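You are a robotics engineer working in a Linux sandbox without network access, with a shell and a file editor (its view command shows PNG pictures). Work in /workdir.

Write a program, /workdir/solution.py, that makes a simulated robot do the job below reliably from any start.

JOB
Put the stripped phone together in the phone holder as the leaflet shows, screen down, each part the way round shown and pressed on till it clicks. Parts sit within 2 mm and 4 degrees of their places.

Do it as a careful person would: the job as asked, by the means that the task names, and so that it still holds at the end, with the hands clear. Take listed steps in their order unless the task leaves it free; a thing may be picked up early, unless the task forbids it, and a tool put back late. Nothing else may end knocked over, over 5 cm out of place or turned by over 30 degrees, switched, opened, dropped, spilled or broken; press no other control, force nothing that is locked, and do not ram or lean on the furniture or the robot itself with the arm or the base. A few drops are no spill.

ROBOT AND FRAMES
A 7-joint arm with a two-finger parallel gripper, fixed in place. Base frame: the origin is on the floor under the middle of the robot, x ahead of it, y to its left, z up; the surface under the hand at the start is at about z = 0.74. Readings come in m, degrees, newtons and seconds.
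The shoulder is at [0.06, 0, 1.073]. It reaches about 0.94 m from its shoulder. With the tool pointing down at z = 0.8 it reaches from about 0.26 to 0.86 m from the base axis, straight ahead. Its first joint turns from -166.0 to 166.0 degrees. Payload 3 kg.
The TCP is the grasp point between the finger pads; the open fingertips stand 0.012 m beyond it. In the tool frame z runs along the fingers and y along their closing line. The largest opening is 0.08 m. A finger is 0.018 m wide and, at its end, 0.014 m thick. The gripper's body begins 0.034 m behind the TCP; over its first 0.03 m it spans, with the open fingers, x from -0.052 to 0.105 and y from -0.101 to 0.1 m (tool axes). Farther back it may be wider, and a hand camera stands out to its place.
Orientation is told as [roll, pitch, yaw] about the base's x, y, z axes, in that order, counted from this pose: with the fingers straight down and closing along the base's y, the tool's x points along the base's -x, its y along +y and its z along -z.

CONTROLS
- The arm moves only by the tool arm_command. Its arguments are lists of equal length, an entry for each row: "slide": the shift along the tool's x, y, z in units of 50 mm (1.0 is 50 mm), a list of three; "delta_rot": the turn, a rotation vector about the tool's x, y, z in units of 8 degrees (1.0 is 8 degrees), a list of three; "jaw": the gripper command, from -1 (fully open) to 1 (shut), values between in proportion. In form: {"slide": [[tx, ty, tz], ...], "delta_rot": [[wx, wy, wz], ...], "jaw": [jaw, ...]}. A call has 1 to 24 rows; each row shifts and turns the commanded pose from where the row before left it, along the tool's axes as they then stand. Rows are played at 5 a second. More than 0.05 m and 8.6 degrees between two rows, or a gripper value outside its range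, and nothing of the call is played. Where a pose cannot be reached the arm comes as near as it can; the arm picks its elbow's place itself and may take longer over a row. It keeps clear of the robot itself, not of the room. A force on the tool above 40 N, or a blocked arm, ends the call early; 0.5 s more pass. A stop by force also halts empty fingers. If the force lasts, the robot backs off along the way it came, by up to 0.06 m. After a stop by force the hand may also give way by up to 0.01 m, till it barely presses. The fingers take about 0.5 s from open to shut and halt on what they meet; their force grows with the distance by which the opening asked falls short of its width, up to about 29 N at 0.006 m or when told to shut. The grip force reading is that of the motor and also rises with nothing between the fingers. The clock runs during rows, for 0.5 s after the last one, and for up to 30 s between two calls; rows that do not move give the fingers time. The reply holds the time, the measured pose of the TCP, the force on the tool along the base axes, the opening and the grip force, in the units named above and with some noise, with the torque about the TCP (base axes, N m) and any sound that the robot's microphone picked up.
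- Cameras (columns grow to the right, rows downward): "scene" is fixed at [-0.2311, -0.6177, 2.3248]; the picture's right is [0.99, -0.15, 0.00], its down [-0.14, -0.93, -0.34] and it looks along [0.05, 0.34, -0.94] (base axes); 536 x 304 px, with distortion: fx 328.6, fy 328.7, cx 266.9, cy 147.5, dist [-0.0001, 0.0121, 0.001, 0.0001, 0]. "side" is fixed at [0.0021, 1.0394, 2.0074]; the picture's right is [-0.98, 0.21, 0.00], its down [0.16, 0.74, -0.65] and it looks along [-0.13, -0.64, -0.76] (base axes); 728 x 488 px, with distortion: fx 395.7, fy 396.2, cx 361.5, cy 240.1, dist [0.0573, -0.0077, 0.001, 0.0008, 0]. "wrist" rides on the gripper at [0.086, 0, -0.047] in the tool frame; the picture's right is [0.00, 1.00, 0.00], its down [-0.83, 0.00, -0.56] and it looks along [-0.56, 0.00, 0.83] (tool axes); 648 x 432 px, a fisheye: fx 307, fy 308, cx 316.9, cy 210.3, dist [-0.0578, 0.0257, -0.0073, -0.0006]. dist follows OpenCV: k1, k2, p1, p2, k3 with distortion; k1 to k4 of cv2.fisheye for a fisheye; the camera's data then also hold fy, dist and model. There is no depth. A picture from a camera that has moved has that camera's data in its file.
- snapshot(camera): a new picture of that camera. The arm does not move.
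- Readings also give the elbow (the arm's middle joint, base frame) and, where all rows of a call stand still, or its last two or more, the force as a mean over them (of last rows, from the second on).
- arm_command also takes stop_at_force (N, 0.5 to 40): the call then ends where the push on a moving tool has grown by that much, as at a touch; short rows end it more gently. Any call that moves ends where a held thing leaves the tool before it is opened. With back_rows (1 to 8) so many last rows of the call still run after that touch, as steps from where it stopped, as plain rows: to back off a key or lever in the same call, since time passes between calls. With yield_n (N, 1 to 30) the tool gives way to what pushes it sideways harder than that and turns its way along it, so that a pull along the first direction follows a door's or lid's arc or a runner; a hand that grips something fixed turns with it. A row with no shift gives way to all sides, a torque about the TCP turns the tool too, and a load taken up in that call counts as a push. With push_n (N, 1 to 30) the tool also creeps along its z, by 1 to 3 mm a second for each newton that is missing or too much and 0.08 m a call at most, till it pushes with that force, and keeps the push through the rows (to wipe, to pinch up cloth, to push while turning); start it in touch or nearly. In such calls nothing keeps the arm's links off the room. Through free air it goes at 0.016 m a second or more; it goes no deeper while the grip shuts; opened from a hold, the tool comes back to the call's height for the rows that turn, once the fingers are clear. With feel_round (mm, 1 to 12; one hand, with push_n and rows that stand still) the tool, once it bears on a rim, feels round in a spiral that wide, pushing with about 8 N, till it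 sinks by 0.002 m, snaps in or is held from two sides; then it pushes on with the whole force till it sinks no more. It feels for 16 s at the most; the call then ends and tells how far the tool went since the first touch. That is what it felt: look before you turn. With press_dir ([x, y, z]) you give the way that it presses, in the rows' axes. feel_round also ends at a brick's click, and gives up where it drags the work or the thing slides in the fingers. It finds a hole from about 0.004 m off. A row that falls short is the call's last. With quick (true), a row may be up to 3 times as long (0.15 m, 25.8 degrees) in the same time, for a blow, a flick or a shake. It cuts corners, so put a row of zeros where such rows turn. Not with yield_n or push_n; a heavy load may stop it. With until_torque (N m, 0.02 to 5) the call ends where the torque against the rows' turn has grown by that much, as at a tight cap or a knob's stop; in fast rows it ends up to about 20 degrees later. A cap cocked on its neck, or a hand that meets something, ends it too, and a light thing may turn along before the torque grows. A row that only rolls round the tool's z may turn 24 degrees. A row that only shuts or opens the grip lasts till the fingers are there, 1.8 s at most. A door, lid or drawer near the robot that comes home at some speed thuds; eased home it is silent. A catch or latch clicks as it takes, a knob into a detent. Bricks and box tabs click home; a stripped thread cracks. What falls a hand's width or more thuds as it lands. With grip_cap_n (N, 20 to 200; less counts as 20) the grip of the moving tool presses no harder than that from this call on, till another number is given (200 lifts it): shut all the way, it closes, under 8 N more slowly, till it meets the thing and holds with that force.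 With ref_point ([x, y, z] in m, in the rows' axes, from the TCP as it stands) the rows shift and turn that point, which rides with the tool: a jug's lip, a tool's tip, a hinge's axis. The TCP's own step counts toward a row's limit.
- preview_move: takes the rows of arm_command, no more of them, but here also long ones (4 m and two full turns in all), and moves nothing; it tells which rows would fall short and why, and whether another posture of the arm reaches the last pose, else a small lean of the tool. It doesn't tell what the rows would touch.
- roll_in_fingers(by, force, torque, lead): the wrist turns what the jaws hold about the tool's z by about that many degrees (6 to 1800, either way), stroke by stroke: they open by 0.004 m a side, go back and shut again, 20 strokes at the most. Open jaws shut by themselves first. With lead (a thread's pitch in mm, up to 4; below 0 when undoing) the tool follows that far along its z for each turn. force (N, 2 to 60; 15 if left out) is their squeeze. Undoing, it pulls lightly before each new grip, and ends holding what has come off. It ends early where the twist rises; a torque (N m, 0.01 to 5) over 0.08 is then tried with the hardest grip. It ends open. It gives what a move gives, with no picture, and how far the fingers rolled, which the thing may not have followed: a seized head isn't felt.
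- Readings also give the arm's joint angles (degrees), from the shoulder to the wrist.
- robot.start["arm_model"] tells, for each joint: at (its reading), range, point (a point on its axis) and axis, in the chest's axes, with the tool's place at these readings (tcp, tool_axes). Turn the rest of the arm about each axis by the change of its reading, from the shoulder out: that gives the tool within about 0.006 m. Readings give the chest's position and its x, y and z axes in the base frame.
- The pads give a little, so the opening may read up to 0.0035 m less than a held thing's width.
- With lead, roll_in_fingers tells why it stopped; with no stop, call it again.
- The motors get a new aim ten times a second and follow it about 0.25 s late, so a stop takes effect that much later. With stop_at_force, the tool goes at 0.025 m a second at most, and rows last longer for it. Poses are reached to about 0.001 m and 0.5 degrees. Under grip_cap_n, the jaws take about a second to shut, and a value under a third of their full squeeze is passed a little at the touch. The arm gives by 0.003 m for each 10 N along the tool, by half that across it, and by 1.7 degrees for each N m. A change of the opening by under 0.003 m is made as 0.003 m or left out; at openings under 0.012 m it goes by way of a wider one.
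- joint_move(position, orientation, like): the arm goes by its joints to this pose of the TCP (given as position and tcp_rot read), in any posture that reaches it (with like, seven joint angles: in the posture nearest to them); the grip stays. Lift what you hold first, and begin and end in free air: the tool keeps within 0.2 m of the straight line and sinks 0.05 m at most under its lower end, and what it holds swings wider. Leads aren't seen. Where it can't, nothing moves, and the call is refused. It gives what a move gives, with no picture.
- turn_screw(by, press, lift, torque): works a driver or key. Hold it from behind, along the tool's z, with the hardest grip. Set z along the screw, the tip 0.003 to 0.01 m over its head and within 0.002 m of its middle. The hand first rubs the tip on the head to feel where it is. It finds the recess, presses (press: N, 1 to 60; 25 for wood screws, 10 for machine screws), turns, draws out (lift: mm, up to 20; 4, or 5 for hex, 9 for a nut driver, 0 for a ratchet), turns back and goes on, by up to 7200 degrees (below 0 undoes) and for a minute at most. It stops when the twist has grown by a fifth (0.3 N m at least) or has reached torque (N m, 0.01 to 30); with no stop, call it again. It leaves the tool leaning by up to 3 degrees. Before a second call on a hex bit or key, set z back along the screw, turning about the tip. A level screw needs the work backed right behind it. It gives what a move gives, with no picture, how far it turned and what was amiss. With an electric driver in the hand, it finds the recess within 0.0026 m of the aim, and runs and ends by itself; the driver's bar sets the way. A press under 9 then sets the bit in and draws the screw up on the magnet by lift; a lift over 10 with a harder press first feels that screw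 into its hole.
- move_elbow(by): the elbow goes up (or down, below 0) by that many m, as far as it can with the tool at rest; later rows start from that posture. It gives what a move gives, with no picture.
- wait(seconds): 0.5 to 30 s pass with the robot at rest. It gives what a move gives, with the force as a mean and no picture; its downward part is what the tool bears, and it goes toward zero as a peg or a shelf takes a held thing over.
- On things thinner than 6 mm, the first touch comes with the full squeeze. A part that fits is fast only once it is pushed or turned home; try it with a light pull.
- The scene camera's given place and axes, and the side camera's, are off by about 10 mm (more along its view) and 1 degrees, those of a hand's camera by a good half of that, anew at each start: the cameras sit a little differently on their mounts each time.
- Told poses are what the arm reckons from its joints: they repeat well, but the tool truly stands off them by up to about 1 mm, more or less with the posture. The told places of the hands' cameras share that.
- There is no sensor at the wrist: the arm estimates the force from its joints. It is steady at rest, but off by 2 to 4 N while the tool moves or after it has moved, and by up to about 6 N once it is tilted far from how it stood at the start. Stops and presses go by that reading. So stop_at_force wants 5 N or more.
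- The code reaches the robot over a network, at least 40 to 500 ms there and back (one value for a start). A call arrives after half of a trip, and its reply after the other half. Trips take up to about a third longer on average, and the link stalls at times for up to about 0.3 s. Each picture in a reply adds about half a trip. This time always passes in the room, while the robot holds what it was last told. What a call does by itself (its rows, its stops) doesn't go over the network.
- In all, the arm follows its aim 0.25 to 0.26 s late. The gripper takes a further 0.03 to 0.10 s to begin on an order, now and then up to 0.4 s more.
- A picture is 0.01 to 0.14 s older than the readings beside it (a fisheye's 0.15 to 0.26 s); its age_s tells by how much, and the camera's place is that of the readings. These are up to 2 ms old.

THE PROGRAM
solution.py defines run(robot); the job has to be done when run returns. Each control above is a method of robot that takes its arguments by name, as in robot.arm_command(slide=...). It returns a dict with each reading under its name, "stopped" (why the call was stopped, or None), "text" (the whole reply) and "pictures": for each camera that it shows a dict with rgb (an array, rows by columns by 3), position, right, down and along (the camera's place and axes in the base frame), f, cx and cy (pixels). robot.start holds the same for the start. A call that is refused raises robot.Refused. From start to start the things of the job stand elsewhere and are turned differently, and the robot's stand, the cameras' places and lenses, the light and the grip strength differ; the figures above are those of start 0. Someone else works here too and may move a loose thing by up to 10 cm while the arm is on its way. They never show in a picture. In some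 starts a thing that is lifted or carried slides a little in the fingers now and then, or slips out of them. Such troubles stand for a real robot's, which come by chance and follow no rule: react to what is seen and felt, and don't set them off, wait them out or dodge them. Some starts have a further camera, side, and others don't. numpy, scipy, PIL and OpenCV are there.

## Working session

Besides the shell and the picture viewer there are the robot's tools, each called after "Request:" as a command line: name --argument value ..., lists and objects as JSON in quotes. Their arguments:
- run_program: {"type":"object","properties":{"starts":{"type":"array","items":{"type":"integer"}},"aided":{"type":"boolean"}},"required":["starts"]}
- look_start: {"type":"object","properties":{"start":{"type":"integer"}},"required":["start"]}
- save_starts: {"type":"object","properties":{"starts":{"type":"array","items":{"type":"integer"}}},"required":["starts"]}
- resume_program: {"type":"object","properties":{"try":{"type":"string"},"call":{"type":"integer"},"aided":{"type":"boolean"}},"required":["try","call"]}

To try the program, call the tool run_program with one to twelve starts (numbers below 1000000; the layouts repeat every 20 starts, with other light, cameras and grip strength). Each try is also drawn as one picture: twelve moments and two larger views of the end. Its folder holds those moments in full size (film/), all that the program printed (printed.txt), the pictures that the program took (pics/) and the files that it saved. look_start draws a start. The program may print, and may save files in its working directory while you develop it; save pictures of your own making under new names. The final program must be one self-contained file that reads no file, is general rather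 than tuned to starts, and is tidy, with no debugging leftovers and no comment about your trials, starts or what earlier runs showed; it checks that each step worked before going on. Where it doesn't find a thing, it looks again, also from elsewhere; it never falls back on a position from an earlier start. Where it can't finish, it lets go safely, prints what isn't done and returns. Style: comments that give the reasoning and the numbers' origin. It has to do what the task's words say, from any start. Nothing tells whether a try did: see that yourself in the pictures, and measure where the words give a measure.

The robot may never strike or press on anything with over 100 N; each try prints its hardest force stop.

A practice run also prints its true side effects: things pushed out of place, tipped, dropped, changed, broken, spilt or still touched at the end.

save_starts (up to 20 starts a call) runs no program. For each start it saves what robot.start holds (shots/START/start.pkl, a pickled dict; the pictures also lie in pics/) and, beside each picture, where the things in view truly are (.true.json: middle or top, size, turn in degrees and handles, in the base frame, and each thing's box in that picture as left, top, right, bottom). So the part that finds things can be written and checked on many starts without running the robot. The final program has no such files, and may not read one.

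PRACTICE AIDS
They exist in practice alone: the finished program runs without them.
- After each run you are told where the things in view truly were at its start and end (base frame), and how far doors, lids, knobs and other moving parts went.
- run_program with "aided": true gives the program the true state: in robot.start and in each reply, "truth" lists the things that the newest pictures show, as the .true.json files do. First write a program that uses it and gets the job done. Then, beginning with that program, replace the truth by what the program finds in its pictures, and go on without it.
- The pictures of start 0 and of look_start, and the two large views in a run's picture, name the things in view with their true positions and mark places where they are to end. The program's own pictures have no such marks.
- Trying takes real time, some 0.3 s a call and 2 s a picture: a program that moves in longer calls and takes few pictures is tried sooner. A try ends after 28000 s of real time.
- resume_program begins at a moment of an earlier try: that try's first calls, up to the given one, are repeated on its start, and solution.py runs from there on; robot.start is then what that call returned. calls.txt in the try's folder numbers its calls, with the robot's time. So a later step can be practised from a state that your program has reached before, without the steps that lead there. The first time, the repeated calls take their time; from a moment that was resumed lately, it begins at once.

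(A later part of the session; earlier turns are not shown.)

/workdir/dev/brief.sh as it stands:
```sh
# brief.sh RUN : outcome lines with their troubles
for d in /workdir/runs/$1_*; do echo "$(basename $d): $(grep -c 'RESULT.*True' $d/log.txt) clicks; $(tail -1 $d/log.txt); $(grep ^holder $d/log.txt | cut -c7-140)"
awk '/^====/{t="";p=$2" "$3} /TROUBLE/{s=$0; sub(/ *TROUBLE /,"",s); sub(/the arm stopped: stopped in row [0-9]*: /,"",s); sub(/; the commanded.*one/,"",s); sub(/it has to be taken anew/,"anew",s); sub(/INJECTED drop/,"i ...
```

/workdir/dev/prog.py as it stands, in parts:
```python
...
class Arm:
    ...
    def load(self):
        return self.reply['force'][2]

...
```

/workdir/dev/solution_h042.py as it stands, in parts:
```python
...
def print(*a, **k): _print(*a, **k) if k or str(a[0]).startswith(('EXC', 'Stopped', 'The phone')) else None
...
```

Request:
run_program --starts '[348,353,373,377,393,361,362,364,365,370,371,378]' --aided true

```text
start 348: the program ran to its end; ended at 892 s after 491 calls; force stops 0; side effects: none; picture: runs/044_start348/film.png
truly, at the start (base frame, m): phone frame middle [0.542, 0.022, 0.754], turned -56.0 degrees; coin motor middle [0.204, 0.425, 0.753], turned -42.0 degrees; grilled earpiece middle [0.235, 0.397, 0.753], turned -42.0 degrees; headphone module middle [0.266, 0.369, 0.753], turned -42.0 degrees; phone main board middle [0.273, 0.474, 0.753], turned -42.0 degrees; square camera middle [0.297, 0.341, 0.754], turned -42.0 degrees; narrow charging board middle [0.336, 0.417, 0.753], turned -42.0 degrees; inner cover middle [0.338, 0.539, 0.753], turned -42.0 degrees; long loudspeaker middle [0.398, 0.485, 0.754], turned -42.0 degrees; flat battery middle [0.618, 0.073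, 0.754], turned -56.0 degrees; phone back shell middle [0.695, 0.124, 0.755], turned -56.0 degrees; small parts rest middle [0.313, 0.451, 0.748], turned -42.0 degrees; phone leaflet middle [0.671, 0.455, 0.873], turned -49.0 degrees; small plug middle [0.189, 0.522, 0.744], turned -45.0 degrees; large parts rest middle [0.618, 0.073, 0.749], turned -56.0 degrees; charging lead middle [0.084, 0.487, 0.742]
truly, at the end (base frame, m): phone frame middle [0.469, 0.278, 0.76], turned -45.0 degrees; phone main board middle [0.448, 0.299, 0.762], turned -45.0 degrees; square camera middle [0.444, 0.303, 0.765], turned -45.0 degrees; narrow charging board middle [0.506, 0.241, 0.763], turned -43.0 degrees; inner cover middle [0.443, 0.305, 0.765], turned -45.0 degrees; long loudspeaker middle [0.507, 0.24, 0.764], turned -44.0 degrees; flat battery middle [0.48, 0.267, 0.763], turned -45.0 degrees; phone back shell middle [0.469, 0.278, 0.764], turned -45.0 degrees; phone leaflet middle [0.671, 0.455, 0.873], turned -49.0 degrees; small parts rest middle [0.313, 0.451, 0.748], turned -42.0 degrees; large parts rest middle [0.618, 0.073, 0.749], turned -56.0 degrees; small plug middle [0.189, 0.522, 0.744], turned -45.0 degrees; worn thumb stick middle [0.808, 0.037, 0.753], turned -45.0 degrees; blue phone middle [0.259, 0.655, 0.769], turned -45.0 degrees
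The phone is put together.

start 353: the program ran to its end; ended at 1179 s after 593 calls; force stops 0; side effects: none; picture: runs/044_start353/film.png
truly, at the start (base frame, m): phone frame middle [0.493, 0.348, 0.754], turned -68.0 degrees; coin motor middle [0.181, 0.706, 0.753], turned -48.0 degrees; grilled earpiece middle [0.209, 0.675, 0.753], turned -48.0 degrees; headphone module middle [0.237, 0.644, 0.753], turned -48.0 degrees; phone main board middle [0.254, 0.748, 0.753], turned -48.0 degrees; square camera middle [0.266, 0.613, 0.754], turned -48.0 degrees; narrow charging board middle [0.311, 0.685, 0.753], turned -48.0 degrees; inner cover middle [0.326, 0.806, 0.753], turned -48.0 degrees; long loudspeaker middle [0.38, 0.747, 0.754], turned -48.0 degrees; flat battery middle [0.579, 0.383, 0.754], turned -68.0 degrees; phone back shell middle [0.664, 0.417, 0.755], turned -68.0 degrees; large parts rest middle [0.579, 0.383, 0.749], turned -68.0 degrees
truly, at the end (base frame, m): phone frame middle [0.469, 0.561, 0.76], turned -45.0 degrees; phone main board middle [0.448, 0.582, 0.762], turned -45.0 degrees; square camera middle [0.443, 0.586, 0.764], turned -45.0 degrees; narrow charging board middle [0.506, 0.524, 0.763], turned -45.0 degrees; inner cover middle [0.442, 0.588, 0.765], turned -45.0 degrees; long loudspeaker middle [0.506, 0.524, 0.764], turned -45.0 degrees; flat battery middle [0.48, 0.55, 0.763], turned -45.0 degrees; phone back shell middle [0.469, 0.561, 0.764], turned -45.0 degrees; large parts rest middle [0.579, 0.383, 0.749], turned -68.0 degrees; small parts rest middle [0.292, 0.721, 0.748], turned -48.0 degrees; phone leaflet middle [0.716, 0.743, 0.873], turned -41.0 degrees; small plug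 middle [0.189, 0.805, 0.744], turned -45.0 degrees; worn thumb stick middle [0.808, 0.32, 0.753], turned -45.0 degrees; blue phone middle [0.259, 0.938, 0.769], turned -45.0 degrees
The phone is put together.

start 373: the program ran to its end; ended at 1160 s after 595 calls; force stops 0; side effects: none; picture: runs/044_start373/film.png
truly, at the start (base frame, m): phone frame middle [0.493, 0.348, 0.754], turned -68.0 degrees; coin motor middle [0.181, 0.707, 0.753], turned -48.0 degrees; grilled earpiece middle [0.209, 0.675, 0.753], turned -48.0 degrees; headphone module middle [0.237, 0.644, 0.753], turned -48.0 degrees; phone main board middle [0.254, 0.748, 0.753], turned -48.0 degrees; square camera middle [0.265, 0.613, 0.754], turned -48.0 degrees; narrow charging board middle [0.311, 0.685, 0.753], turned -48.0 degrees; inner cover middle [0.325, 0.806, 0.753], turned -48.0 degrees; long loudspeaker middle [0.379, 0.747, 0.754], turned -48.0 degrees; flat battery middle [0.579, 0.383, 0.754], turned -68.0 degrees; phone back shell middle [0.664, 0.417, 0.755], turned -68.0 degrees; small parts rest middle [0.291, 0.722, 0.748], turned -48.0 degrees; charging lead middle [0.084, 0.77, 0.742]; small plug middle [0.189, 0.805, 0.744], turned -45.0 degrees; large plug middle [0.119, 0.876, 0.744], turned -45.0 degrees
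truly, at the end (base frame, m): phone frame middle [0.469, 0.561, 0.76], turned -45.0 degrees; phone main board middle [0.448, 0.582, 0.762], turned -45.0 degrees; square camera middle [0.443, 0.587, 0.765], turned -46.0 degrees; narrow charging board middle [0.506, 0.524, 0.763], turned -46.0 degrees; inner cover middle [0.442, 0.588, 0.765], turned -45.0 degrees; long loudspeaker middle [0.506, 0.524, 0.764], turned -46.0 degrees; flat battery middle [0.48, 0.55, 0.763], turned -45.0 degrees; phone back shell middle [0.469, 0.561, 0.764], turned -45.0 degrees; large parts rest middle [0.579, 0.383, 0.749], turned -68.0 degrees; small parts rest middle [0.291, 0.722, 0.748], turned -48.0 degrees; phone leaflet middle [0.716, 0.743, 0.873], turned -41.0 degrees; small plug middle [0.189, 0.805, 0.744], turned -45.0 degrees; worn thumb stick middle [0.808, 0.321, 0.753], turned -45.0 degrees; blue phone middle [0.258, 0.938, 0.769], turned -45.0 degrees
The phone is put together.

start 377: the program ran to its end; ended at 957 s after 584 calls; force stops 0; side effects: none; picture: runs/044_start377/film.png
truly, at the start (base frame, m): phone frame middle [0.488, 0.357, 0.754], turned -71.0 degrees; coin motor middle [0.193, 0.703, 0.753], turned -46.0 degrees; phone main board middle [0.265, 0.747, 0.753], turned -46.0 degrees; narrow charging board middle [0.324, 0.687, 0.753], turned -46.0 degrees; inner cover middle [0.334, 0.808, 0.753], turned -46.0 degrees; long loudspeaker middle [0.39, 0.751, 0.754], turned -46.0 degrees; flat battery middle [0.575, 0.387, 0.754], turned -71.0 degrees; phone back shell middle [0.662, 0.417, 0.755], turned -71.0 degrees
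truly, at the end (base frame, m): phone frame middle [0.469, 0.561, 0.76], turned -45.0 degrees; phone main board middle [0.448, 0.582, 0.762], turned -45.0 degrees; square camera middle [0.443, 0.586, 0.765], turned -46.0 degrees; narrow charging board middle [0.506, 0.524, 0.763], turned -45.0 degrees; inner cover middle [0.442, 0.588, 0.765], turned -45.0 degrees; long loudspeaker middle [0.507, 0.523, 0.764], turned -46.0 degrees; flat battery middle [0.48, 0.55, 0.763], turned -45.0 degrees; phone back shell middle [0.469, 0.561, 0.764], turned -45.0 degrees; large parts rest middle [0.575, 0.387, 0.749], turned -71.0 degrees; small parts rest middle [0.303, 0.722, 0.748], turned -46.0 degrees; phone leaflet middle [0.662, 0.764, 0.873], turned -50.0 degrees; small plug middle [0.189, 0.805, 0.744], turned -45.0 degrees; worn thumb stick middle [0.808, 0.32, 0.753], turned -45.0 degrees; blue phone middle [0.259, 0.938, 0.769], turned -45.0 degrees
The phone is put together.

start 393: the program ran to its end; ended at 1034 s after 621 calls; force stops 0; side effects: none; picture: runs/044_start393/film.png
truly, at the start (base frame, m): phone frame middle [0.493, 0.348, 0.754], turned -68.0 degrees; coin motor middle [0.181, 0.707, 0.753], turned -48.0 degrees; grilled earpiece middle [0.209, 0.675, 0.753], turned -48.0 degrees; headphone module middle [0.237, 0.644, 0.753], turned -48.0 degrees; phone main board middle [0.254, 0.748, 0.753], turned -48.0 degrees; square camera middle [0.265, 0.613, 0.754], turned -48.0 degrees; narrow charging board middle [0.311, 0.685, 0.753], turned -48.0 degrees; inner cover middle [0.325, 0.806, 0.753], turned -48.0 degrees; long loudspeaker middle [0.379, 0.747, 0.754], turned -48.0 degrees; flat battery middle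 [0.579, 0.383, 0.754], turned -68.0 degrees; phone back shell middle [0.664, 0.417, 0.755], turned -68.0 degrees; large parts rest middle [0.579, 0.383, 0.749], turned -68.0 degrees
truly, at the end (base frame, m): phone frame middle [0.469, 0.561, 0.76], turned -45.0 degrees; phone main board middle [0.447, 0.583, 0.762], turned -45.0 degrees; square camera middle [0.443, 0.587, 0.765], turned -46.0 degrees; narrow charging board middle [0.506, 0.524, 0.763], turned -45.0 degrees; inner cover middle [0.442, 0.588, 0.765], turned -44.0 degrees; long loudspeaker middle [0.506, 0.524, 0.764], turned -45.0 degrees; flat battery middle [0.48, 0.55, 0.763], turned -45.0 degrees; phone back shell middle [0.469, 0.561, 0.764], turned -45.0 degrees; large parts rest middle [0.579, 0.383, 0.749], turned -68.0 degrees; small parts rest middle [0.291, 0.722, 0.748], turned -48.0 degrees; phone leaflet middle [0.716, 0.743, 0.873], turned -41.0 degrees; small plug middle [0.189, 0.805, 0.744], turned -45.0 degrees; worn thumb stick middle [0.808, 0.321, 0.753], turned -45.0 degrees
The phone is put together.

start 361: the program ran to its end; ended at 968 s after 548 calls; force stops 0; side effects: none; picture: runs/044_start361/film.png
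truly, at the start (base frame, m): phone frame middle [0.553, 0.176, 0.754], turned -36.0 degrees; coin motor middle [0.199, 0.578, 0.753], turned -50.0 degrees; grilled earpiece middle [0.226, 0.546, 0.753], turned -50.0 degrees; headphone module middle [0.253, 0.513, 0.753], turned -50.0 degrees; phone main board middle [0.273, 0.617, 0.753], turned -50.0 degrees; square camera middle [0.279, 0.481, 0.754], turned -50.0 degrees; narrow charging board middle [0.328, 0.551, 0.753], turned -50.0 degrees; inner cover middle [0.347, 0.672, 0.753], turned -50.0 degrees; long loudspeaker middle [0.398, 0.61, 0.754], turned -50.0 degrees; flat battery middle [0.607, 0.25, 0.754], turned -36.0 degrees; phone back shell middle [0.662, 0.324, 0.755], turned -36.0 degrees; large parts rest middle [0.607, 0.25, 0.749], turned -36.0 degrees
truly, at the end (base frame, m): phone frame middle [0.469, 0.42, 0.76], turned -45.0 degrees; phone main board middle [0.448, 0.441, 0.762], turned -45.0 degrees; square camera middle [0.443, 0.445, 0.765], turned -46.0 degrees; narrow charging board middle [0.506, 0.383, 0.763], turned -45.0 degrees; long loudspeaker middle [0.506, 0.382, 0.764], turned -45.0 degrees; flat battery middle [0.48, 0.409, 0.763], turned -45.0 degrees; phone back shell middle [0.469, 0.42, 0.764], turned -45.0 degrees; large parts rest middle [0.607, 0.25, 0.749], turned -36.0 degrees; small parts rest middle [0.31, 0.588, 0.748], turned -50.0 degrees; phone leaflet middle [0.733, 0.58, 0.873], turned -58.0 degrees; small plug middle [0.189, 0.663, 0.744], turned -45.0 degrees; worn thumb stick middle [0.808, 0.179, 0.753], turned -45.0 degrees; blue phone middle [0.259, 0.796, 0.769], turned -45.0 degrees
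The phone is put together.

start 362: the program ran to its end; ended at 852 s after 490 calls; force stops 0; side effects: none; picture: runs/044_start362/film.png
truly, at the start (base frame, m): phone frame middle [0.503, 0.145, 0.754], turned -65.0 degrees; coin motor middle [0.171, 0.481, 0.753], turned -34.0 degrees; grilled earpiece middle [0.206, 0.457, 0.753], turned -34.0 degrees; headphone module middle [0.24, 0.434, 0.753], turned -34.0 degrees; phone main board middle [0.232, 0.539, 0.753], turned -34.0 degrees; square camera middle [0.275, 0.41, 0.754], turned -34.0 degrees; narrow charging board middle [0.303, 0.49, 0.753], turned -34.0 degrees; inner cover middle [0.289, 0.612, 0.753], turned -34.0 degrees; long loudspeaker middle [0.355, 0.566, 0.754], turned -34.0 degrees; flat battery middle [0.587, 0.184, 0.754], turned -65.0 degrees; phone back shell middle [0.67, 0.222, 0.755], turned -65.0 degrees; small parts rest middle [0.275, 0.521, 0.748], turned -34.0 degrees; small plug middle [0.154, 0.628, 0.744], turned -45.0 degrees; charging lead middle [0.048, 0.593, 0.742]
truly, at the end (base frame, m): phone frame middle [0.434, 0.384, 0.76], turned -45.0 degrees; phone main board middle [0.412, 0.406, 0.762], turned -45.0 degrees; square camera middle [0.408, 0.41, 0.765], turned -45.0 degrees; narrow charging board middle [0.471, 0.347, 0.763], turned -43.0 degrees; inner cover middle [0.407, 0.411, 0.765], turned -45.0 degrees; long loudspeaker middle [0.471, 0.347, 0.764], turned -45.0 degrees; flat battery middle [0.445, 0.373, 0.763], turned -45.0 degrees; phone back shell middle [0.434, 0.384, 0.764], turned -45.0 degrees; small parts rest middle [0.275, 0.521, 0.748], turned -34.0 degrees; phone leaflet middle [0.67, 0.531, 0.873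], turned -36.0 degrees; large parts rest middle [0.587, 0.184, 0.749], turned -65.0 degrees; small plug middle [0.154, 0.628, 0.744], turned -45.0 degrees; worn thumb stick middle [0.773, 0.144, 0.753], turned -45.0 degrees; blue phone middle [0.223, 0.761, 0.769], turned -45.0 degrees
The phone is put together.

start 364: the program ran to its end; ended at 839 s after 487 calls; force stops 0; side effects: none; picture: runs/044_start364/film.png
truly, at the start (base frame, m): phone frame middle [0.58, 0.124, 0.754], turned -54.0 degrees; coin motor middle [0.227, 0.443, 0.753], turned -33.0 degrees; grilled earpiece middle [0.262, 0.42, 0.753], turned -33.0 degrees; headphone module middle [0.297, 0.397, 0.753], turned -33.0 degrees; phone main board middle [0.287, 0.502, 0.753], turned -33.0 degrees; square camera middle [0.332, 0.374, 0.754], turned -33.0 degrees; narrow charging board middle [0.358, 0.456, 0.753], turned -33.0 degrees; inner cover middle [0.341, 0.577, 0.753], turned -33.0 degrees; long loudspeaker middle [0.408, 0.533, 0.754], turned -33.0 degrees; flat battery middle [0.654, 0.178, 0.754], turned -54.0 degrees; phone back shell middle [0.729, 0.232, 0.755], turned -54.0 degrees; small parts rest middle [0.33, 0.486, 0.748], turned -33.0 degrees; large parts rest middle [0.654, 0.178, 0.749], turned -54.0 degrees
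truly, at the end (base frame, m): phone frame middle [0.505, 0.384, 0.76], turned -45.0 degrees; phone main board middle [0.483, 0.405, 0.762], turned -45.0 degrees; square camera middle [0.479, 0.41, 0.765], turned -45.0 degrees; narrow charging board middle [0.542, 0.347, 0.763], turned -45.0 degrees; inner cover middle [0.478, 0.411, 0.765], turned -45.0 degrees; long loudspeaker middle [0.542, 0.347, 0.764], turned -45.0 degrees; flat battery middle [0.515, 0.373, 0.763], turned -44.0 degrees; phone back shell middle [0.505, 0.384, 0.764], turned -45.0 degrees; small parts rest middle [0.33, 0.486, 0.748], turned -33.0 degrees; large parts rest middle [0.654, 0.178, 0.749], turned -54.0 degrees; phone leaflet middle [0.695, 0.639, 0.873], turned -36.0 degrees; small plug middle [0.225, 0.628, 0.744], turned -45.0 degrees; worn thumb stick middle [0.844, 0.144, 0.753], turned -45.0 degrees; blue phone middle [0.294, 0.761, 0.769], turned -45.0 degrees
The phone is put together.

start 365: the program ran to its end; ended at 852 s after 497 calls; force stops 0; side effects: none; picture: runs/044_start365/film.png
truly, at the start (base frame, m): phone frame middle [0.542, 0.262, 0.754], turned -68.0 degrees; coin motor middle [0.234, 0.641, 0.753], turned -57.0 degrees; grilled earpiece middle [0.257, 0.606, 0.753], turned -57.0 degrees; headphone module middle [0.28, 0.571, 0.753], turned -57.0 degrees; phone main board middle [0.313, 0.671, 0.753], turned -57.0 degrees; square camera middle [0.302, 0.535, 0.754], turned -57.0 degrees; narrow charging board middle [0.359, 0.599, 0.753], turned -57.0 degrees; inner cover middle [0.392, 0.717, 0.753], turned -57.0 degrees; long loudspeaker middle [0.436, 0.649, 0.754], turned -57.0 degrees; flat battery middle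 [0.627, 0.297, 0.754], turned -68.0 degrees; phone back shell middle [0.712, 0.331, 0.755], turned -68.0 degrees; large parts rest middle [0.627, 0.297, 0.749], turned -68.0 degrees; small parts rest middle [0.345, 0.638, 0.748], turned -57.0 degrees
truly, at the end (base frame, m): phone frame middle [0.469, 0.49, 0.76], turned -45.0 degrees; phone main board middle [0.448, 0.511, 0.762], turned -45.0 degrees; square camera middle [0.443, 0.516, 0.765], turned -46.0 degrees; narrow charging board middle [0.506, 0.453, 0.763], turned -45.0 degrees; inner cover middle [0.442, 0.517, 0.765], turned -45.0 degrees; long loudspeaker middle [0.507, 0.453, 0.764], turned -45.0 degrees; flat battery middle [0.48, 0.479, 0.763], turned -45.0 degrees; phone back shell middle [0.469, 0.49, 0.764], turned -45.0 degrees; small parts rest middle [0.345, 0.638, 0.748], turned -57.0 degrees; large parts rest middle [0.627, 0.297, 0.749], turned -68.0 degrees; phone leaflet middle [0.699, 0.706, 0.873], turned -55.0 degrees; small plug middle [0.189, 0.734, 0.744], turned -45.0 degrees; worn thumb stick middle [0.808, 0.25, 0.753], turned -45.0 degrees; blue phone middle [0.259, 0.867, 0.769], turned -45.0 degrees
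The phone is put together.

start 370: the program ran to its end; ended at 954 s after 549 calls; force stops 0; side effects: none; picture: runs/044_start370/film.png
truly, at the start (base frame, m): phone frame middle [0.644, 0.143, 0.754], turned -32.0 degrees; coin motor middle [0.301, 0.541, 0.753], turned -60.0 degrees; grilled earpiece middle [0.322, 0.505, 0.753], turned -60.0 degrees; headphone module middle [0.343, 0.468, 0.753], turned -60.0 degrees; phone main board middle [0.381, 0.567, 0.753], turned -60.0 degrees; square camera middle [0.364, 0.432, 0.754], turned -60.0 degrees; narrow charging board middle [0.424, 0.493, 0.753], turned -60.0 degrees; inner cover middle [0.463, 0.608, 0.753], turned -60.0 degrees; long loudspeaker middle [0.503, 0.539, 0.754], turned -60.0 degrees; flat battery middle [0.692, 0.221, 0.754], turned -32.0 degrees; phone back shell middle [0.741, 0.299, 0.755], turned -32.0 degrees; charging lead middle [0.19, 0.593, 0.742]; small plug middle [0.295, 0.628, 0.744], turned -45.0 degrees; small parts rest middle [0.412, 0.533, 0.748], turned -60.0 degrees; large plug middle [0.226, 0.699, 0.744], turned -45.0 degrees; charging lead middle [0.077, 0.706, 0.742]
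truly, at the end (base frame, m): phone frame middle [0.575, 0.384, 0.76], turned -45.0 degrees; phone main board middle [0.554, 0.405, 0.762], turned -45.0 degrees; square camera middle [0.549, 0.41, 0.765], turned -45.0 degrees; narrow charging board middle [0.612, 0.347, 0.763], turned -43.0 degrees; inner cover middle [0.548, 0.411, 0.765], turned -45.0 degrees; long loudspeaker middle [0.613, 0.347, 0.764], turned -45.0 degrees; flat battery middle [0.586, 0.373, 0.763], turned -45.0 degrees; phone back shell middle [0.575, 0.384, 0.764], turned -45.0 degrees; large parts rest middle [0.692, 0.221, 0.749], turned -32.0 degrees; small parts rest middle [0.412, 0.533, 0.748], turned -60.0 degrees; phone leaflet middle [0.85, 0.524, 0.873], turned -58.0 degrees; small plug middle [0.295, 0.628, 0.744], turned -45.0 degrees; worn thumb stick middle [0.914, 0.144, 0.753], turned -45.0 degrees; blue phone middle [0.365, 0.761, 0.769], turned -45.0 degrees
The phone is put together.

start 371: the program ran to its end; ended at 999 s after 617 calls; force stops 0; side effects: none; picture: runs/044_start371/film.png
truly, at the start (base frame, m): phone frame middle [0.456, 0.183, 0.754], turned -44.0 degrees; headphone module middle [0.193, 0.441, 0.753], turned -32.0 degrees; phone main board middle [0.181, 0.546, 0.753], turned -32.0 degrees; square camera middle [0.229, 0.419, 0.754], turned -32.0 degrees; narrow charging board middle [0.253, 0.501, 0.753], turned -32.0 degrees; inner cover middle [0.233, 0.621, 0.753], turned -32.0 degrees; long loudspeaker middle [0.302, 0.579, 0.754], turned -32.0 degrees; flat battery middle [0.52, 0.249, 0.754], turned -44.0 degrees; phone back shell middle [0.584, 0.316, 0.755], turned -44.0 degrees; large parts rest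 middle [0.52, 0.249, 0.749], turned -44.0 degrees; worn thumb stick middle [0.702, 0.144, 0.753], turned -45.0 degrees; worn thumb stick middle [0.748, 0.098, 0.753], turned -45.0 degrees
truly, at the end (base frame, m): phone frame middle [0.363, 0.384, 0.76], turned -45.0 degrees; phone main board middle [0.342, 0.406, 0.762], turned -44.0 degrees; square camera middle [0.337, 0.409, 0.766], turned -46.0 degrees; narrow charging board middle [0.4, 0.347, 0.763], turned -46.0 degrees; inner cover middle [0.336, 0.411, 0.765], turned -45.0 degrees; long loudspeaker middle [0.4, 0.347, 0.764], turned -45.0 degrees; flat battery middle [0.374, 0.373, 0.763], turned -45.0 degrees; phone back shell middle [0.363, 0.384, 0.764], turned -45.0 degrees; small parts rest middle [0.224, 0.53, 0.748], turned -32.0 degrees; large parts rest middle [0.52, 0.249, 0.749], turned -44.0 degrees; phone leaflet middle [0.601, 0.545, 0.873], turned -44.0 degrees; small plug middle [0.083, 0.628, 0.744], turned -45.0 degrees; worn thumb stick middle [0.702, 0.144, 0.753], turned -45.0 degrees; blue phone middle [0.153, 0.761, 0.769], turned -45.0 degrees
The phone is put together.

start 378: the program ran to its end; ended at 869 s after 512 calls; force stops 0; side effects: none; picture: runs/044_start378/film.png
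truly, at the start (base frame, m): phone frame middle [0.607, 0.298, 0.754], turned -45.0 degrees; coin motor middle [0.205, 0.576, 0.753], turned -39.0 degrees; grilled earpiece middle [0.238, 0.55, 0.753], turned -39.0 degrees; headphone module middle [0.27, 0.524, 0.753], turned -39.0 degrees; phone main board middle [0.27, 0.629, 0.753], turned -39.0 degrees; square camera middle [0.303, 0.497, 0.754], turned -39.0 degrees; narrow charging board middle [0.336, 0.576, 0.753], turned -39.0 degrees; inner cover middle [0.331, 0.698, 0.753], turned -39.0 degrees; long loudspeaker middle [0.394, 0.647, 0.754], turned -39.0 degrees; flat battery middle [0.671, 0.363, 0.754], turned -45.0 degrees; phone back shell middle [0.736, 0.429, 0.755], turned -45.0 degrees; small parts rest middle [0.311, 0.609, 0.748], turned -39.0 degrees; charging lead middle [0.119, 0.734, 0.742]; small plug middle [0.225, 0.769, 0.744], turned -45.0 degrees; large plug middle [0.155, 0.841, 0.744], turned -45.0 degrees
truly, at the end (base frame, m): phone frame middle [0.504, 0.526, 0.76], turned -45.0 degrees; phone main board middle [0.483, 0.547, 0.762], turned -45.0 degrees; square camera middle [0.479, 0.551, 0.765], turned -46.0 degrees; narrow charging board middle [0.542, 0.488, 0.763], turned -45.0 degrees; inner cover middle [0.478, 0.552, 0.765], turned -45.0 degrees; long loudspeaker middle [0.542, 0.488, 0.764], turned -45.0 degrees; flat battery middle [0.515, 0.515, 0.763], turned -45.0 degrees; phone back shell middle [0.504, 0.526, 0.764], turned -45.0 degrees; small parts rest middle [0.311, 0.609, 0.748], turned -39.0 degrees; large parts rest middle [0.671, 0.363, 0.749], turned -45.0 degrees; phone leaflet middle [0.646, 0.798, 0.873], turned -60.0 degrees; small plug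 middle [0.225, 0.769, 0.744], turned -45.0 degrees; worn thumb stick middle [0.844, 0.285, 0.753], turned -45.0 degrees; blue phone middle [0.294, 0.902, 0.769], turned -45.0 degrees
The phone is put together.
```

```bash
cd /workdir && bash dev/brief.sh 044 1 | cut -c1-220; grep -h "RESULT.*False" runs/044*/log.txt | grep -v frame; grep -c doubted runs/044*/log.txt
```

```text
044_start348: 10 clicks; calls 491 time 1060;  [468.8 277.6 740.4 | -45.0 0.0 0.0] felt - seen 0.2 10.9:0 9.8:0 8.9:0 8.1:0 7.2:4 7.2:6 7.2:9 
044_start353: 10 clicks; calls 593 time 1257;  [468.9 560.6 740.5 | -45.1 0.0 0.0] felt - seen -0.0 11.1:1 10.1:1 8.1:3 7.2:3 7.0:5 7.0:8 
  inner cover | anew 357
  loudspeaker 429 | anew 442
044_start361: 10 clicks; calls 548 time 1066;  [468.9 419.6 740.6 | -45.1 0.0 0.0] felt - seen 0.3 11.4:0 10.6:-1 9.6:1 7.3:-0 7.3:2 7.3:4 7.3:7 7.3:9 
  camera 268 | anew 283
  inner cover | the held thing left the tool 412
044_start362: 10 clicks; calls 490 time 975;  [433.8 383.1 740.4 | -45.1 0.0 0.0] felt - seen 0.3 11.0:0 9.8:0 9.0:0 7.7:0 7.3:3 7.3:5 7.3:7 
044_start364: 10 clicks; calls 487 time 955;  [504.1 383.8 740.5 | -45.1 0.0 0.0] felt - seen 0.3 10.7:-0 9.5:-0 8.2:0 7.3:1 7.3:3 7.3:8 
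044_start365: 10 clicks; calls 497 time 975;  [469.1 489.9 740.5 | -45.1 0.0 0.0] felt - seen -0.0 11.1:1 10.2:-0 7.9:1 7.1:0 7.0:3 7.0:5 7.0:7 
044_start370: 10 clicks; calls 549 time 1071;  [574.8 383.8 740.3 | -45.1 0.0 0.0] felt - seen 0.1 11.2:1 10.1:1 8.1:-0 7.2:-0 7.1:2 7.1:4 7.1:7 7.1:9 
  headphone module | anew 117
044_start371: 9 clicks; calls 617 time 1109;  [362.8 384.2 741.2 | -45.1 0.0 0.0] felt - seen 0.8 11.5:-1 10.3:-1 8.2:-2 7.8:-1 7.8:0 7.8:6 7.8:8 
  back shell | the held thing left the tool 489 | the held thing left the tool 518 | anew 545
044_start373: 10 clicks; calls 595 time 1176;  [468.8 560.8 740.5 | -45.0 0.0 0.0] felt - seen -0.2 10.9:1 10.0:0 9.0:0 6.8:1 6.8:4 6.8:6 6.8:8 
  inner cover | anew 376 | the held thing left the tool 379
  loudspeaker 436 | anew 449
  back shell | the held thing left the tool 570
044_start377: 10 clicks; calls 584 time 1134;  [468.8 560.8 740.6 | -45.1 0.0 0.0] felt - seen 0.1 11.3:-0 10.3:-0 8.1:-0 7.1:0 7.1:3 7.1:5 7.1:7 7.1:9 
  inner cover | anew 355
  loudspeaker 422 | anew 434
044_start378: 10 clicks; calls 512 time 984;  [503.3 526.2 740.2 | -45.0 0.0 0.0] felt - seen -0.2 11.1:0 10.4:1 8.1:1 7.3:1 6.8:2 6.8:5 6.8:7 
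044_start393: 10 clicks; calls 621 time 1182;  [468.9 561.2 740.7 | -45.1 0.0 0.0] felt - seen 1.0 11.3:-0 10.3:-1 8.9:0 8.0:2 8.0:4 8.0:6 8.0:8 
  inner cover | anew 379
  loudspeaker 453 | anew 465
  RESULT camera proud 0.4 False
runs/044_start348/log.txt:0
runs/044_start353/log.txt:1
runs/044_start361/log.txt:0
runs/044_start362/log.txt:0
runs/044_start364/log.txt:0
runs/044_start365/log.txt:0
runs/044_start370/log.txt:1
runs/044_start371/log.txt:0
runs/044_start373/log.txt:0
runs/044_start377/log.txt:1
runs/044_start378/log.txt:0
runs/044_start393/log.txt:0
```

```bash
cd /workdir && awk '/^==== main board/{f=1} /^==== charging/{f=0} f' runs/044_start371/log.txt | cut -c1-260; awk '/^==== inner/{f=1} /^==== loud/{f=0} f' runs/044_start371/log.txt | grep -E "truth|press|heard|RESULT" | cut -c1-220; grep -B3 -A6 doubted runs/044_start353/log.txt runs/044_start370/log.txt runs/044_start377/log.txt -h | cut -c1-160
```

```text
==== main board 226
      truth phone frame [363, 384, 760] (-45.0, 0)
  inspect [-241.8 -13.9 10.5 | 12.8 0.0 0.0] [-242.9 -14.1 10.8 | 13.0 -0.2 -0.0] 0.87
  recognised ('[-242.8 -14.2 10.9 | 13.1 -0.3 -0.0]', '0.87') 1.81
  grip 180 [0.0 0.0 -1.0 | 180.0 0.0 0.0] opening 61.0 True spare 237
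  descent 4.6:0 1.7:0 -0.6:2  [-0.12  0.12  0.56]
  gripped 52.2 of 53.0, 18 N, load 1
  in hand [ 0.03 -0.12  0.07] [ 0.47 -0.01 -0.24] 0.73
      truth phone main board [341, 406, 782] (-45.0, 0)
  watch [ 0.08  0.01 -0.09] [-0.05  0.11  0.02] 0.78 opening 52.2
  holder at hover [ 0.03  0.34 -0.3   0.    0.   -0.12] 0.77
  down [ 0.32 -0.37 -2.86 -0.   -0.    0.02] 11.5:1 9.3:0 9.0:3 8.9:6 
      truth coin motor [313, 410, 763] (-45.0, 0)
      truth grilled earpiece [325, 422, 763] (-45.0, 0)
      truth headphone module [337, 434, 763] (-45.0, 0)
      truth phone main board [341, 406, 765] (-45.0, 0)
  watch [-0.07  0.   -0.02] [-0.14  0.53  0.07] 0.76 opening 52.2
      #259 arm_command: heard: snap
  press 2.6:1 1.5:2 1.5:4 1.4:6 1.3:9 1.1:13 0.0:13*
  RESULT main board proud -0.0 True
==== camera 260
      truth phone main board [342, 406, 762] (-44.0, 0)
  inspect [-119.8 -70.4 11.1 | 13.2 0.0 0.0] [-119.3 -70.5 9.1 | 13.7 -0.1 -0.0] 0.94
  recognised ('[-118.5 -70.2 11.5 | 12.8 -0.2 -0.0]', '0.80') 1.75
  grip 180 [-0.0 -0.0 0.3 | 180.0 0.0 0.0] opening 19.1 True spare 342
  descent 5.3:3 3.3:1 1.2:3 0.3:2  [-0.02  0.17 -0.26]
  gripped 9.8 of 11.1, 18 N, load -0
      truth square camera [228, 419, 754] (-32.0, 2)
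  in hand [-0.14 -0.04 -0.75] [0.94 0.4  0.  ] 0.65
      truth square camera [336, 410, 785] (-45.0, 2)
  watch [-0.03 -0.15  0.06] [ 0.38  0.05 -0.  ] 0.51 opening 9.8
  holder at hover [-0.01 -0.12  0.04  0.    0.    0.03] 0.94
  down [ 0.04  0.17 -1.18  0.    0.1  -0.06] 11.4:1 9.8:0 9.0:0 7.8:0 7.3:3 7.2:6 
      truth square camera [336, 411, 766] (-45.0, 2)
  watch [ 0.16  0.35 -1.95] [-0.75  4.62 -0.01] 0.68 opening 9.8
  square 9.799999999999999 [ 0.17  0.03 -0.2 ] 5.3:3 5.2:6 5.2:8 
  press 2.6:2 1.6:1 1.4:6 1.3:8 1.1:11 0.8:14 0.7:17 0.7:19 0.6:22 0.6:25 0.5:28 0.4:33
  RESULT camera proud 0.4 False
      truth square camera [337, 410, 766] (-46.0, 0)
  check [-0.13 -0.81  0.37] 0.52
      truth phone main board [341, 406, 762] (-44.0, 0)
      truth narrow charging board [400, 347, 763] (-46.0, 0)
      truth inner cover [233, 621, 754] (-32.0, 2)
      truth square camera [337, 409, 766] (-46.0, 0)
      truth inner cover [336, 412, 784] (-45.0, 2)
      truth phone main board [342, 406, 762] (-44.0, 0)
      truth inner cover [336, 411, 766] (-45.0, 2)
      #386 arm_command: heard: snap
  press 2.3:-1 1.6:2 1.6:4 1.5:6 1.3:12 0.2:11*
  RESULT inner cover proud 0.2 True
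  recognised ('[-179.8 -105.6 14.6 | 87.6 -0.0 -0.0]', '0.41') 1.03
  inspect [-262.8 -100.7 10.8 | -98.2 0.0 0.0] [-263.7 -102.9 15.3 | 86.6 -1.3 17.4] 0.51
  recognised ('[-262.1 -102.6 14.3 | -93.0 0.5 37.1]', '0.55') 1.16
  doubted
  inspect [-221.8 -104.2 10.8 | -8.2 0.0 0.0] [-222.0 -104.7 9.7 | -3.2 0.0 -0.0] 0.96
  recognised ('[-222.1 -105.0 11.1 | -3.4 0.0 -0.0]', '0.96') 1.82
  grip 90 [-0.0 -0.0 -0.2 | 90.0 0.0 0.0] opening 20.5 True spare 130
  descent 4.6:-1 1.4:-2 0.4:-2  [ 0.35 -0.46 -0.38]
  gripped 11.5 of 12.5, 18 N, load -0
      truth headphone module [238, 644, 755] (-47.0, 5)
--
  recognised ('[-187.8 -112.9 -3.0 | -105.3 0.0 -0.0]', '0.40') 1.09
  inspect [-262.7 -92.1 10.8 | -114.5 0.0 0.0] [-263.3 -94.3 15.5 | -104.9 0.0 0.0] 0.56
  recognised ('[-262.5 -94.3 13.6 | -104.8 -0.0 -0.0]', '0.52') 1.14
  doubted
  inspect [-224.9 -102.7 10.8 | -98.2 0.0 0.0] [-223.6 -104.5 9.3 | -14.9 -0.0 -0.0] 0.99
  inspect [-223.3 -104.6 10.8 | -14.9 0.0 0.0] [-223.1 -104.2 9.8 | -14.9 -0.0 0.1] 0.98
  recognised ('[-223.3 -104.5 11.2 | -14.7 -0.0 -0.0]', '0.97') 1.82
  grip 90 [0.0 -0.0 -0.2 | 90.0 0.0 0.0] opening 20.5 True spare 249
  descent 4.2:0 1.2:0 0.1:0  [-0.05  0.08 -0.1 ]
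  gripped 11.9 of 12.5, 18 N, load -0
--
  overview -235 -15 0.79(-170 -94) 0.74(-170 -94) 0.70(-211 -93) 0.68(-213 -93) 0.47(-211 -94) 0.44(-211 -94) 0.41(-210 -93) 0.40(-282 60)
  inspect [-169.8 -93.6 10.8 | 90.0 0.0 0.0] [-167.1 -96.8 18.3 | -90.7 -0.0 -0.0] 0.47
  recognised ('[-174.9 -94.6 -3.0 | -91.1 0.4 44.9]', '0.57') 1.26
  doubted
  inspect [-210.9 -92.8 10.8 | 8.2 0.0 0.0] [-211.1 -94.3 8.6 | -0.8 -0.0 0.0] 0.95
  recognised ('[-211.2 -94.9 10.6 | -0.6 -0.0 0.0]', '0.97') 1.84
  grip 90 [0.0 0.0 -0.2 | 90.0 0.0 0.0] opening 20.5 True spare 127
  descent 4.2:-0 1.9:0 0.8:-1  [ 0.16  0.03 -0.84]
  gripped 11.4 of 12.5, 17 N, load -0
  in hand [-0.01 -0.01 -0.08] [-1.69 -0.25 -0.15] 0.86
```

```bash
cd /workdir && grep -h "RESULT camera" runs/03[0-9]*/log.txt runs/04*/log.txt | sort | uniq -c | sort -k5n; echo; grep  "RESULT.*False" runs/03[3-9]*/log.txt runs/04*/log.txt | grep -v frame | awk '{p=$(NF-1)} p<0.7 && p>-1.6' | cut -c1-120; echo; grep -h -B1 "RESULT camera" runs/044*/log.txt | grep press | cut -c1-200
```

```text
      1   RESULT camera proud -1.5 False
      1   RESULT camera proud -1.0 False
      1   RESULT camera proud -0.6 True
      3   RESULT camera proud -0.3 True
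     10   RESULT camera proud -0.2 True
     20   RESULT camera proud -0.1 True
      5   RESULT camera proud 0.0 True
     17   RESULT camera proud -0.0 True
     12   RESULT camera proud 0.1 True
     14   RESULT camera proud 0.2 True
      4   RESULT camera proud 0.3 True
      1   RESULT camera proud 0.4 False
      2   RESULT camera proud 0.4 True
      1   RESULT camera proud 0.8 False

runs/033_start141/log.txt:  RESULT camera proud -1.0 False
runs/033_start148/log.txt:  RESULT charging board proud 0.4 False
runs/044_start371/log.txt:  RESULT camera proud 0.4 False

  press 2.1:0 1.2:0 0.2:0 0.1:3 0.0:8
  press 2.0:0 0.9:-1 0.1:-1 0.0:2 -0.1:5 -0.1:7
  press 2.1:0 1.1:1 0.3:0 0.2:4 0.2:7 0.1:9
  press 3.0:0 1.0:0 0.2:1 0.2:3 0.1:5 0.1:8
  press 2.2:1 1.2:1 0.3:1 0.1:4 0.0:9
  press 2.5:1 1.6:1 0.5:1 0.1:3 0.1:5 0.0:10
  press 2.1:-0 1.0:0 0.2:-1 0.1:2 0.1:4 0.0:6 -0.1:10
  press 2.6:2 1.6:1 1.4:6 1.3:8 1.1:11 0.8:14 0.7:17 0.7:19 0.6:22 0.6:25 0.5:28 0.4:33
  press 2.6:1 1.6:1 0.0:2 0.0:3 -0.1:7 -0.2:9
  press 2.4:0 1.7:1 0.3:3 0.3:4 0.2:7
  press 2.6:0 1.5:1 0.8:-0 0.5:4 0.5:6 0.4:8
  press 2.7:1 1.6:1 0.8:-1 -0.1:2 -0.2:4 -0.2:6 -0.3:10
```

```bash
cd /workdir && awk '/^==== camera/{f=1} /^==== charging/{f=0} f' runs/033_start141/log.txt | tail -22 | cut -c1-200; awk '/^==== charging/{f=1} f' runs/033_start141/log.txt | grep "truth square" | head -2; echo; awk '/^==== charging/{f=1} /^==== inner/{f=0} f' runs/033_start148/log.txt | tail -14 | cut -c1-200;  awk '/^==== inner/{f=1} f' runs/033_start148/log.txt | grep "truth narrow" | head -3; echo; grep -B1 "RESULT.*False" runs/03[0-9]*/log.txt runs/04*/log.txt | grep -v "^--" | paste - - | grep -v "RESULT frame" | sed -E 's/runs\/([0-9]+_start[0-9]+)\/log.txt-  press/\1/; s/runs[^ ]*log.txt: +RESULT//' | cut -c1-190
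```

```text
==== camera 343
  inspect [-178.7 -90.3 10.8 | -5.1 0.0 0.0] [-178.9 -90.4 8.6 | -5.4 0.0 0.0] 0.93
  recognised ('[-178.0 -90.5 10.9 | -5.5 0.0 -0.0]', '0.79') 1.74
  grip 180 [-0.0 -0.0 0.3 | 180.0 0.0 0.0] opening 19.1 True spare 267
  descent 5.5:0 3.2:-0 0.7:-0 -0.2:0  [0.25 0.39 0.17]
  gripped 9.7 of 11.1, 19 N, load -0
      truth square camera [278, 481, 755] (-50.0, 4)
  in hand [-0.09 -0.04 -0.97] [ 3.45 -1.96  0.02] 0.65
      truth square camera [443, 445, 785] (-45.0, 4)
  watch [-0.04 -0.18  0.05] [-0.1  -0.45 -0.  ] 0.68 opening 9.7
  holder at hover [-0.35 -0.09  0.03  0.    0.   -0.01] 0.85
  down [ 0.18 -0.    1.22  0.2  -0.1  -0.11] 7.8:1 7.0:-0 6.0:-0 5.0:-1 2.9:0 2.2:1 1.8:2 1.8:3 
      truth square camera [443, 446, 764] (-45.0, 4)
  watch [-0.02  0.18 -0.14] [-0.13  1.32 -0.01] 0.67 opening 9.7
  square 9.700000000000001 [-0.05 -0.29  0.5 ] 4.7:2 4.6:5 4.6:7 4.5:9 
  press 2.7:-0 0.7:0 -0.4:2 -0.9:3 -0.9:4 -1.0:9 -1.0:11 -1.0:13 -1.0:14
  RESULT camera proud -1.0 False
      truth coin motor [419, 445, 763] (-46.0, 0)
      truth grilled earpiece [431, 457, 763] (-44.0, 0)
      truth square camera [443, 445, 763] (-46.0, 0)
  check [ 0.57 -0.04 -0.61] 0.69
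OUTCOME camera           None calls 343-400 ok-unclicked ([443, 445, 763], -46.0, 0)
      truth square camera [444, 446, 764] (-46.0, 3)
      truth square camera [465, 433, 783] (-45.0, 5)

  watch [-0.05 -0.05  0.06] [-0.01 -1.43 -0.19] 0.73 opening 36.6
  holder at hover [0.   0.41 0.13 0.   0.   0.  ] 0.80
  down [ 0.16 -0.29 -1.03 -0.   -0.1   0.02] 8.0:-0 7.1:-0 5.0:-0 4.2:1 4.1:2 4.0:5 
      truth coin motor [419, 304, 763] (-42.0, 0)
      truth grilled earpiece [431, 316, 763] (-47.0, 0)
      truth phone main board [447, 299, 762] (-45.0, 0)
      truth square camera [443, 304, 765] (-45.0, 0)
      truth narrow charging board [506, 241, 764] (-45.0, 1)
  watch [-0.32  0.    0.1 ] [ 0.55 -0.55 -0.33] 0.68 opening 36.6
      #705 arm_command: heard: snap
  press 1.9:0 0.9:0 0.6:2 0.5:5 0.1:8 -0.7:9*
  RESULT charging board proud -0.7 True
OUTCOME charging board   3    calls 512-706 ok 
calls 707 time 1331

030_start114 2.6:3 2.5:5 2.4:7 2.3:10 2.2:11 2.2:14 2.1:16 2.1:18 2.0:21 2.0:25 2.0:27 1.9:29 1.9:32	 inner cover proud 1.9 False
031_start121 2.8:2 2.6:3 2.6:5 2.5:10 2.5:12 2.4:13 2.4:15	 charging board proud 2.4 False
031_start121 3.2:1 2.8:3 2.7:4 2.7:6 2.6:10 2.6:12 2.6:14 2.6:16	 charging board proud 2.6 False
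031_start122 2.7:2 2.2:3 1.9:5 1.6:7 1.3:10 1.2:12 1.1:14 0.9:17 0.9:19 0.8:22 0.7:26 0.7:29 0.6:31	 loudspeaker proud 0.6 False
031_start125 2.2:-0 1.3:3 -0.3:2 -1.2:2 -1.3:5 -1.3:7 -1.3:9 -1.4:13 -1.5:15	 camera proud -1.5 False
032_start130 3.3:2 2.8:4 2.5:5 2.5:8 2.5:9 2.2:13 2.2:14 2.2:16 2.1:18 2.1:20 2.1:22 2.0:26 2.3:28	 charging board proud 2.3 False
032_start130 2.6:1 2.3:3 2.3:5 2.2:7 1.9:9 1.8:14 1.7:15 1.7:17 1.7:19 1.6:21 1.6:23 1.5:28 1.4:30 1.4:32	 charging board proud 1.4 False
032_start130 2.8:0 1.7:0 0.4:-0 -0.6:-0 -2.6:-2 -3.8:-1 -4.0:1 -4.1:3 -4.1:5 -4.0:7 -4.0:8 -4.1:10 -4.3:14	 charging board proud -4.3 False
032_start135 2.9:-0 2.8:2 2.8:4 2.7:10 2.7:12 2.6:15	 charging board proud 2.6 False
033_start141 2.7:-0 0.7:0 -0.4:2 -0.9:3 -0.9:4 -1.0:9 -1.0:11 -1.0:13 -1.0:14	 camera proud -1.0 False
033_start141 3.0:0 2.9:5 2.9:7 2.8:9 2.6:11 2.5:13 2.5:15	 charging board proud 2.5 False
033_start141 3.9:2 3.8:4 3.7:6 3.7:8 3.6:12 3.6:15	 charging board proud 3.6 False
033_start141 2.7:0 2.7:2 2.6:7 2.6:9 2.5:11 2.5:13 2.5:15	 charging board proud 2.5 False
033_start141 2.8:-1 2.6:2 2.5:4 2.5:9 2.4:11 2.4:13 2.3:15	 charging board proud 2.3 False
033_start141 2.6:-0 2.5:4 2.4:7 2.4:9 2.6:11 2.5:13 2.5:15	 charging board proud 2.5 False
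033_start141 2.7:1 2.6:3 2.5:6 2.4:10 2.4:12 2.4:14	 charging board proud 2.4 False
033_start146 2.7:-0 2.6:3 2.5:8 2.5:10 2.5:13 2.4:16	 charging board proud 2.4 False
033_start146 2.7:2 2.7:3 2.7:6 2.6:11 2.6:13 2.5:15	 charging board proud 2.5 False
033_start146 2.8:1 2.6:3 2.6:9 2.5:11 2.5:14 2.5:16	 charging board proud 2.5 False
033_start146 2.6:0 2.6:2 2.5:8 2.5:10 2.5:12 2.4:14	 charging board proud 2.4 False
033_start146 3.6:2 3.5:4 3.5:7 3.4:11 3.4:14	 charging board proud 3.4 False
033_start146 2.7:1 2.6:5 2.6:7 2.5:10 2.5:12 2.5:15	 charging board proud 2.5 False
033_start146 2.7:0 2.6:5 2.5:8 2.5:9 2.5:12 2.4:14	 charging board proud 2.4 False
033_start148 1.8:1 1.3:2 1.2:4 1.1:6 1.0:12 1.0:14 0.9:17 0.8:20 0.8:22 0.6:25 0.6:27 0.5:29 0.4:35	 charging board proud 0.4 False
035_start165 2.3:-1 1.9:2 1.4:4 1.3:6 1.2:8 1.2:10 1.1:13 1.2:14 1.2:18 1.1:20 1.1:22 1.1:24 1.0:26 1.0:28 0.8:32	 camera proud 0.8 False
041_start312 2.4:1 1.4:1 -0.1:1 -1.3:1 -2.5:1 -3.2:2 -4.3:2 -4.3:5 -4.4:8 -4.5:10 -4.6:12 -4.8:14	 coin motor proud -4.8 False
042_start343 2.4:-0 2.0:2 2.0:5 1.9:7 1.8:9 1.8:11 1.5:16 1.5:18 1.5:19 1.4:21 1.3:23 1.3:26 1.1:30 1.1:32	 charging board proud 1.1 False
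044_start371 2.6:2 1.6:1 1.4:6 1.3:8 1.1:11 0.8:14 0.7:17 0.7:19 0.6:22 0.6:25 0.5:28 0.4:33	 camera proud 0.4 False
```

```bash
cd /workdir && cat dev/mk_resume.py; cat dev/h_r.py | cut -c1-300; python - <<'EOF'
import pickle
for m in pickle.load(open('/workdir/runs/044_start371/meta.pkl','rb')):
    if m['part']=='camera': print(m['n'],m['label'])
EOF
```

```text
from off import *
M=metas(''+sys.argv[1]+'')
st=[m for m in M if m["part"]=="earpiece" and m["label"]=="inspect"][0]; ex=st['extra']
L=lambda m:'np.array(%s)'%np.round(m,6).tolist()
open('/workdir/dev/h_r.py','w').write('''

def _fh(s):
    s.holder, s.frame_in_holder, s.floor, s.arm.mount = %s, %s, %r, %s
    s.rests = {SMALL_REST: %s, LARGE_REST: %s}
    s.done = PARTS[:2]
Job.find_holder = _fh
Job.calibrate = lambda s: None
_init = Arm.__init__
def _init2(s, robot):
    if not robot.start.get('pictures', {}).get('wrist'): robot.start['pictures'] = robot.snapshot(camera='wrist')['pictures']
    _init(s, robot)
Arm.__init__ = _init2
'''%(L(ex['holder']),L(ex['frame']),float(ex['floor']),L(st['mount']),L(ex['rests'][-1]),L(ex['rests'][1])))


def _fh(s):
    s.holder, s.frame_in_holder, s.floor, s.arm.mount = np.array([[0.706574, 0.70764, 0.0, 574.812188], [-0.70764, 0.706574, 0.0, 453.65985], [0.0, 0.0, 1.0, 740.608644], [0.0, 0.0, 0.0, 1.0]]), np.array([[1.0, 0.000248, 0.0, -0.0911], [-0.000248, 1.0, -0.0, -0.297024], [-0.0, 0.0, 1.0, 16.8], [0.0,
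    s.rests = {SMALL_REST: np.array([[0.481949, 0.8762, 0.0, 391.961007], [-0.8762, 0.481949, 0.0, 576.95481], [0.0, 0.0, 1.0, 740.296372], [0.0, 0.0, 0.0, 1.0]]), LARGE_REST: np.array([[0.595014, 0.803716, 0.0, 697.8256], [-0.803716, 0.595014, 0.0, 317.80378], [0.0, 0.0, 1.0, 740.197551], [0.0, 0.0
    s.done = PARTS[:2]
Job.find_holder = _fh
Job.calibrate = lambda s: None
_init = Arm.__init__
def _init2(s, robot):
    if not robot.start.get('pictures', {}).get('wrist'): robot.start['pictures'] = robot.snapshot(camera='wrist')['pictures']
    _init(s, robot)
Arm.__init__ = _init2
263 inspect
265 inspect
272 gripped
276 hover
287 bottom
313 check
```

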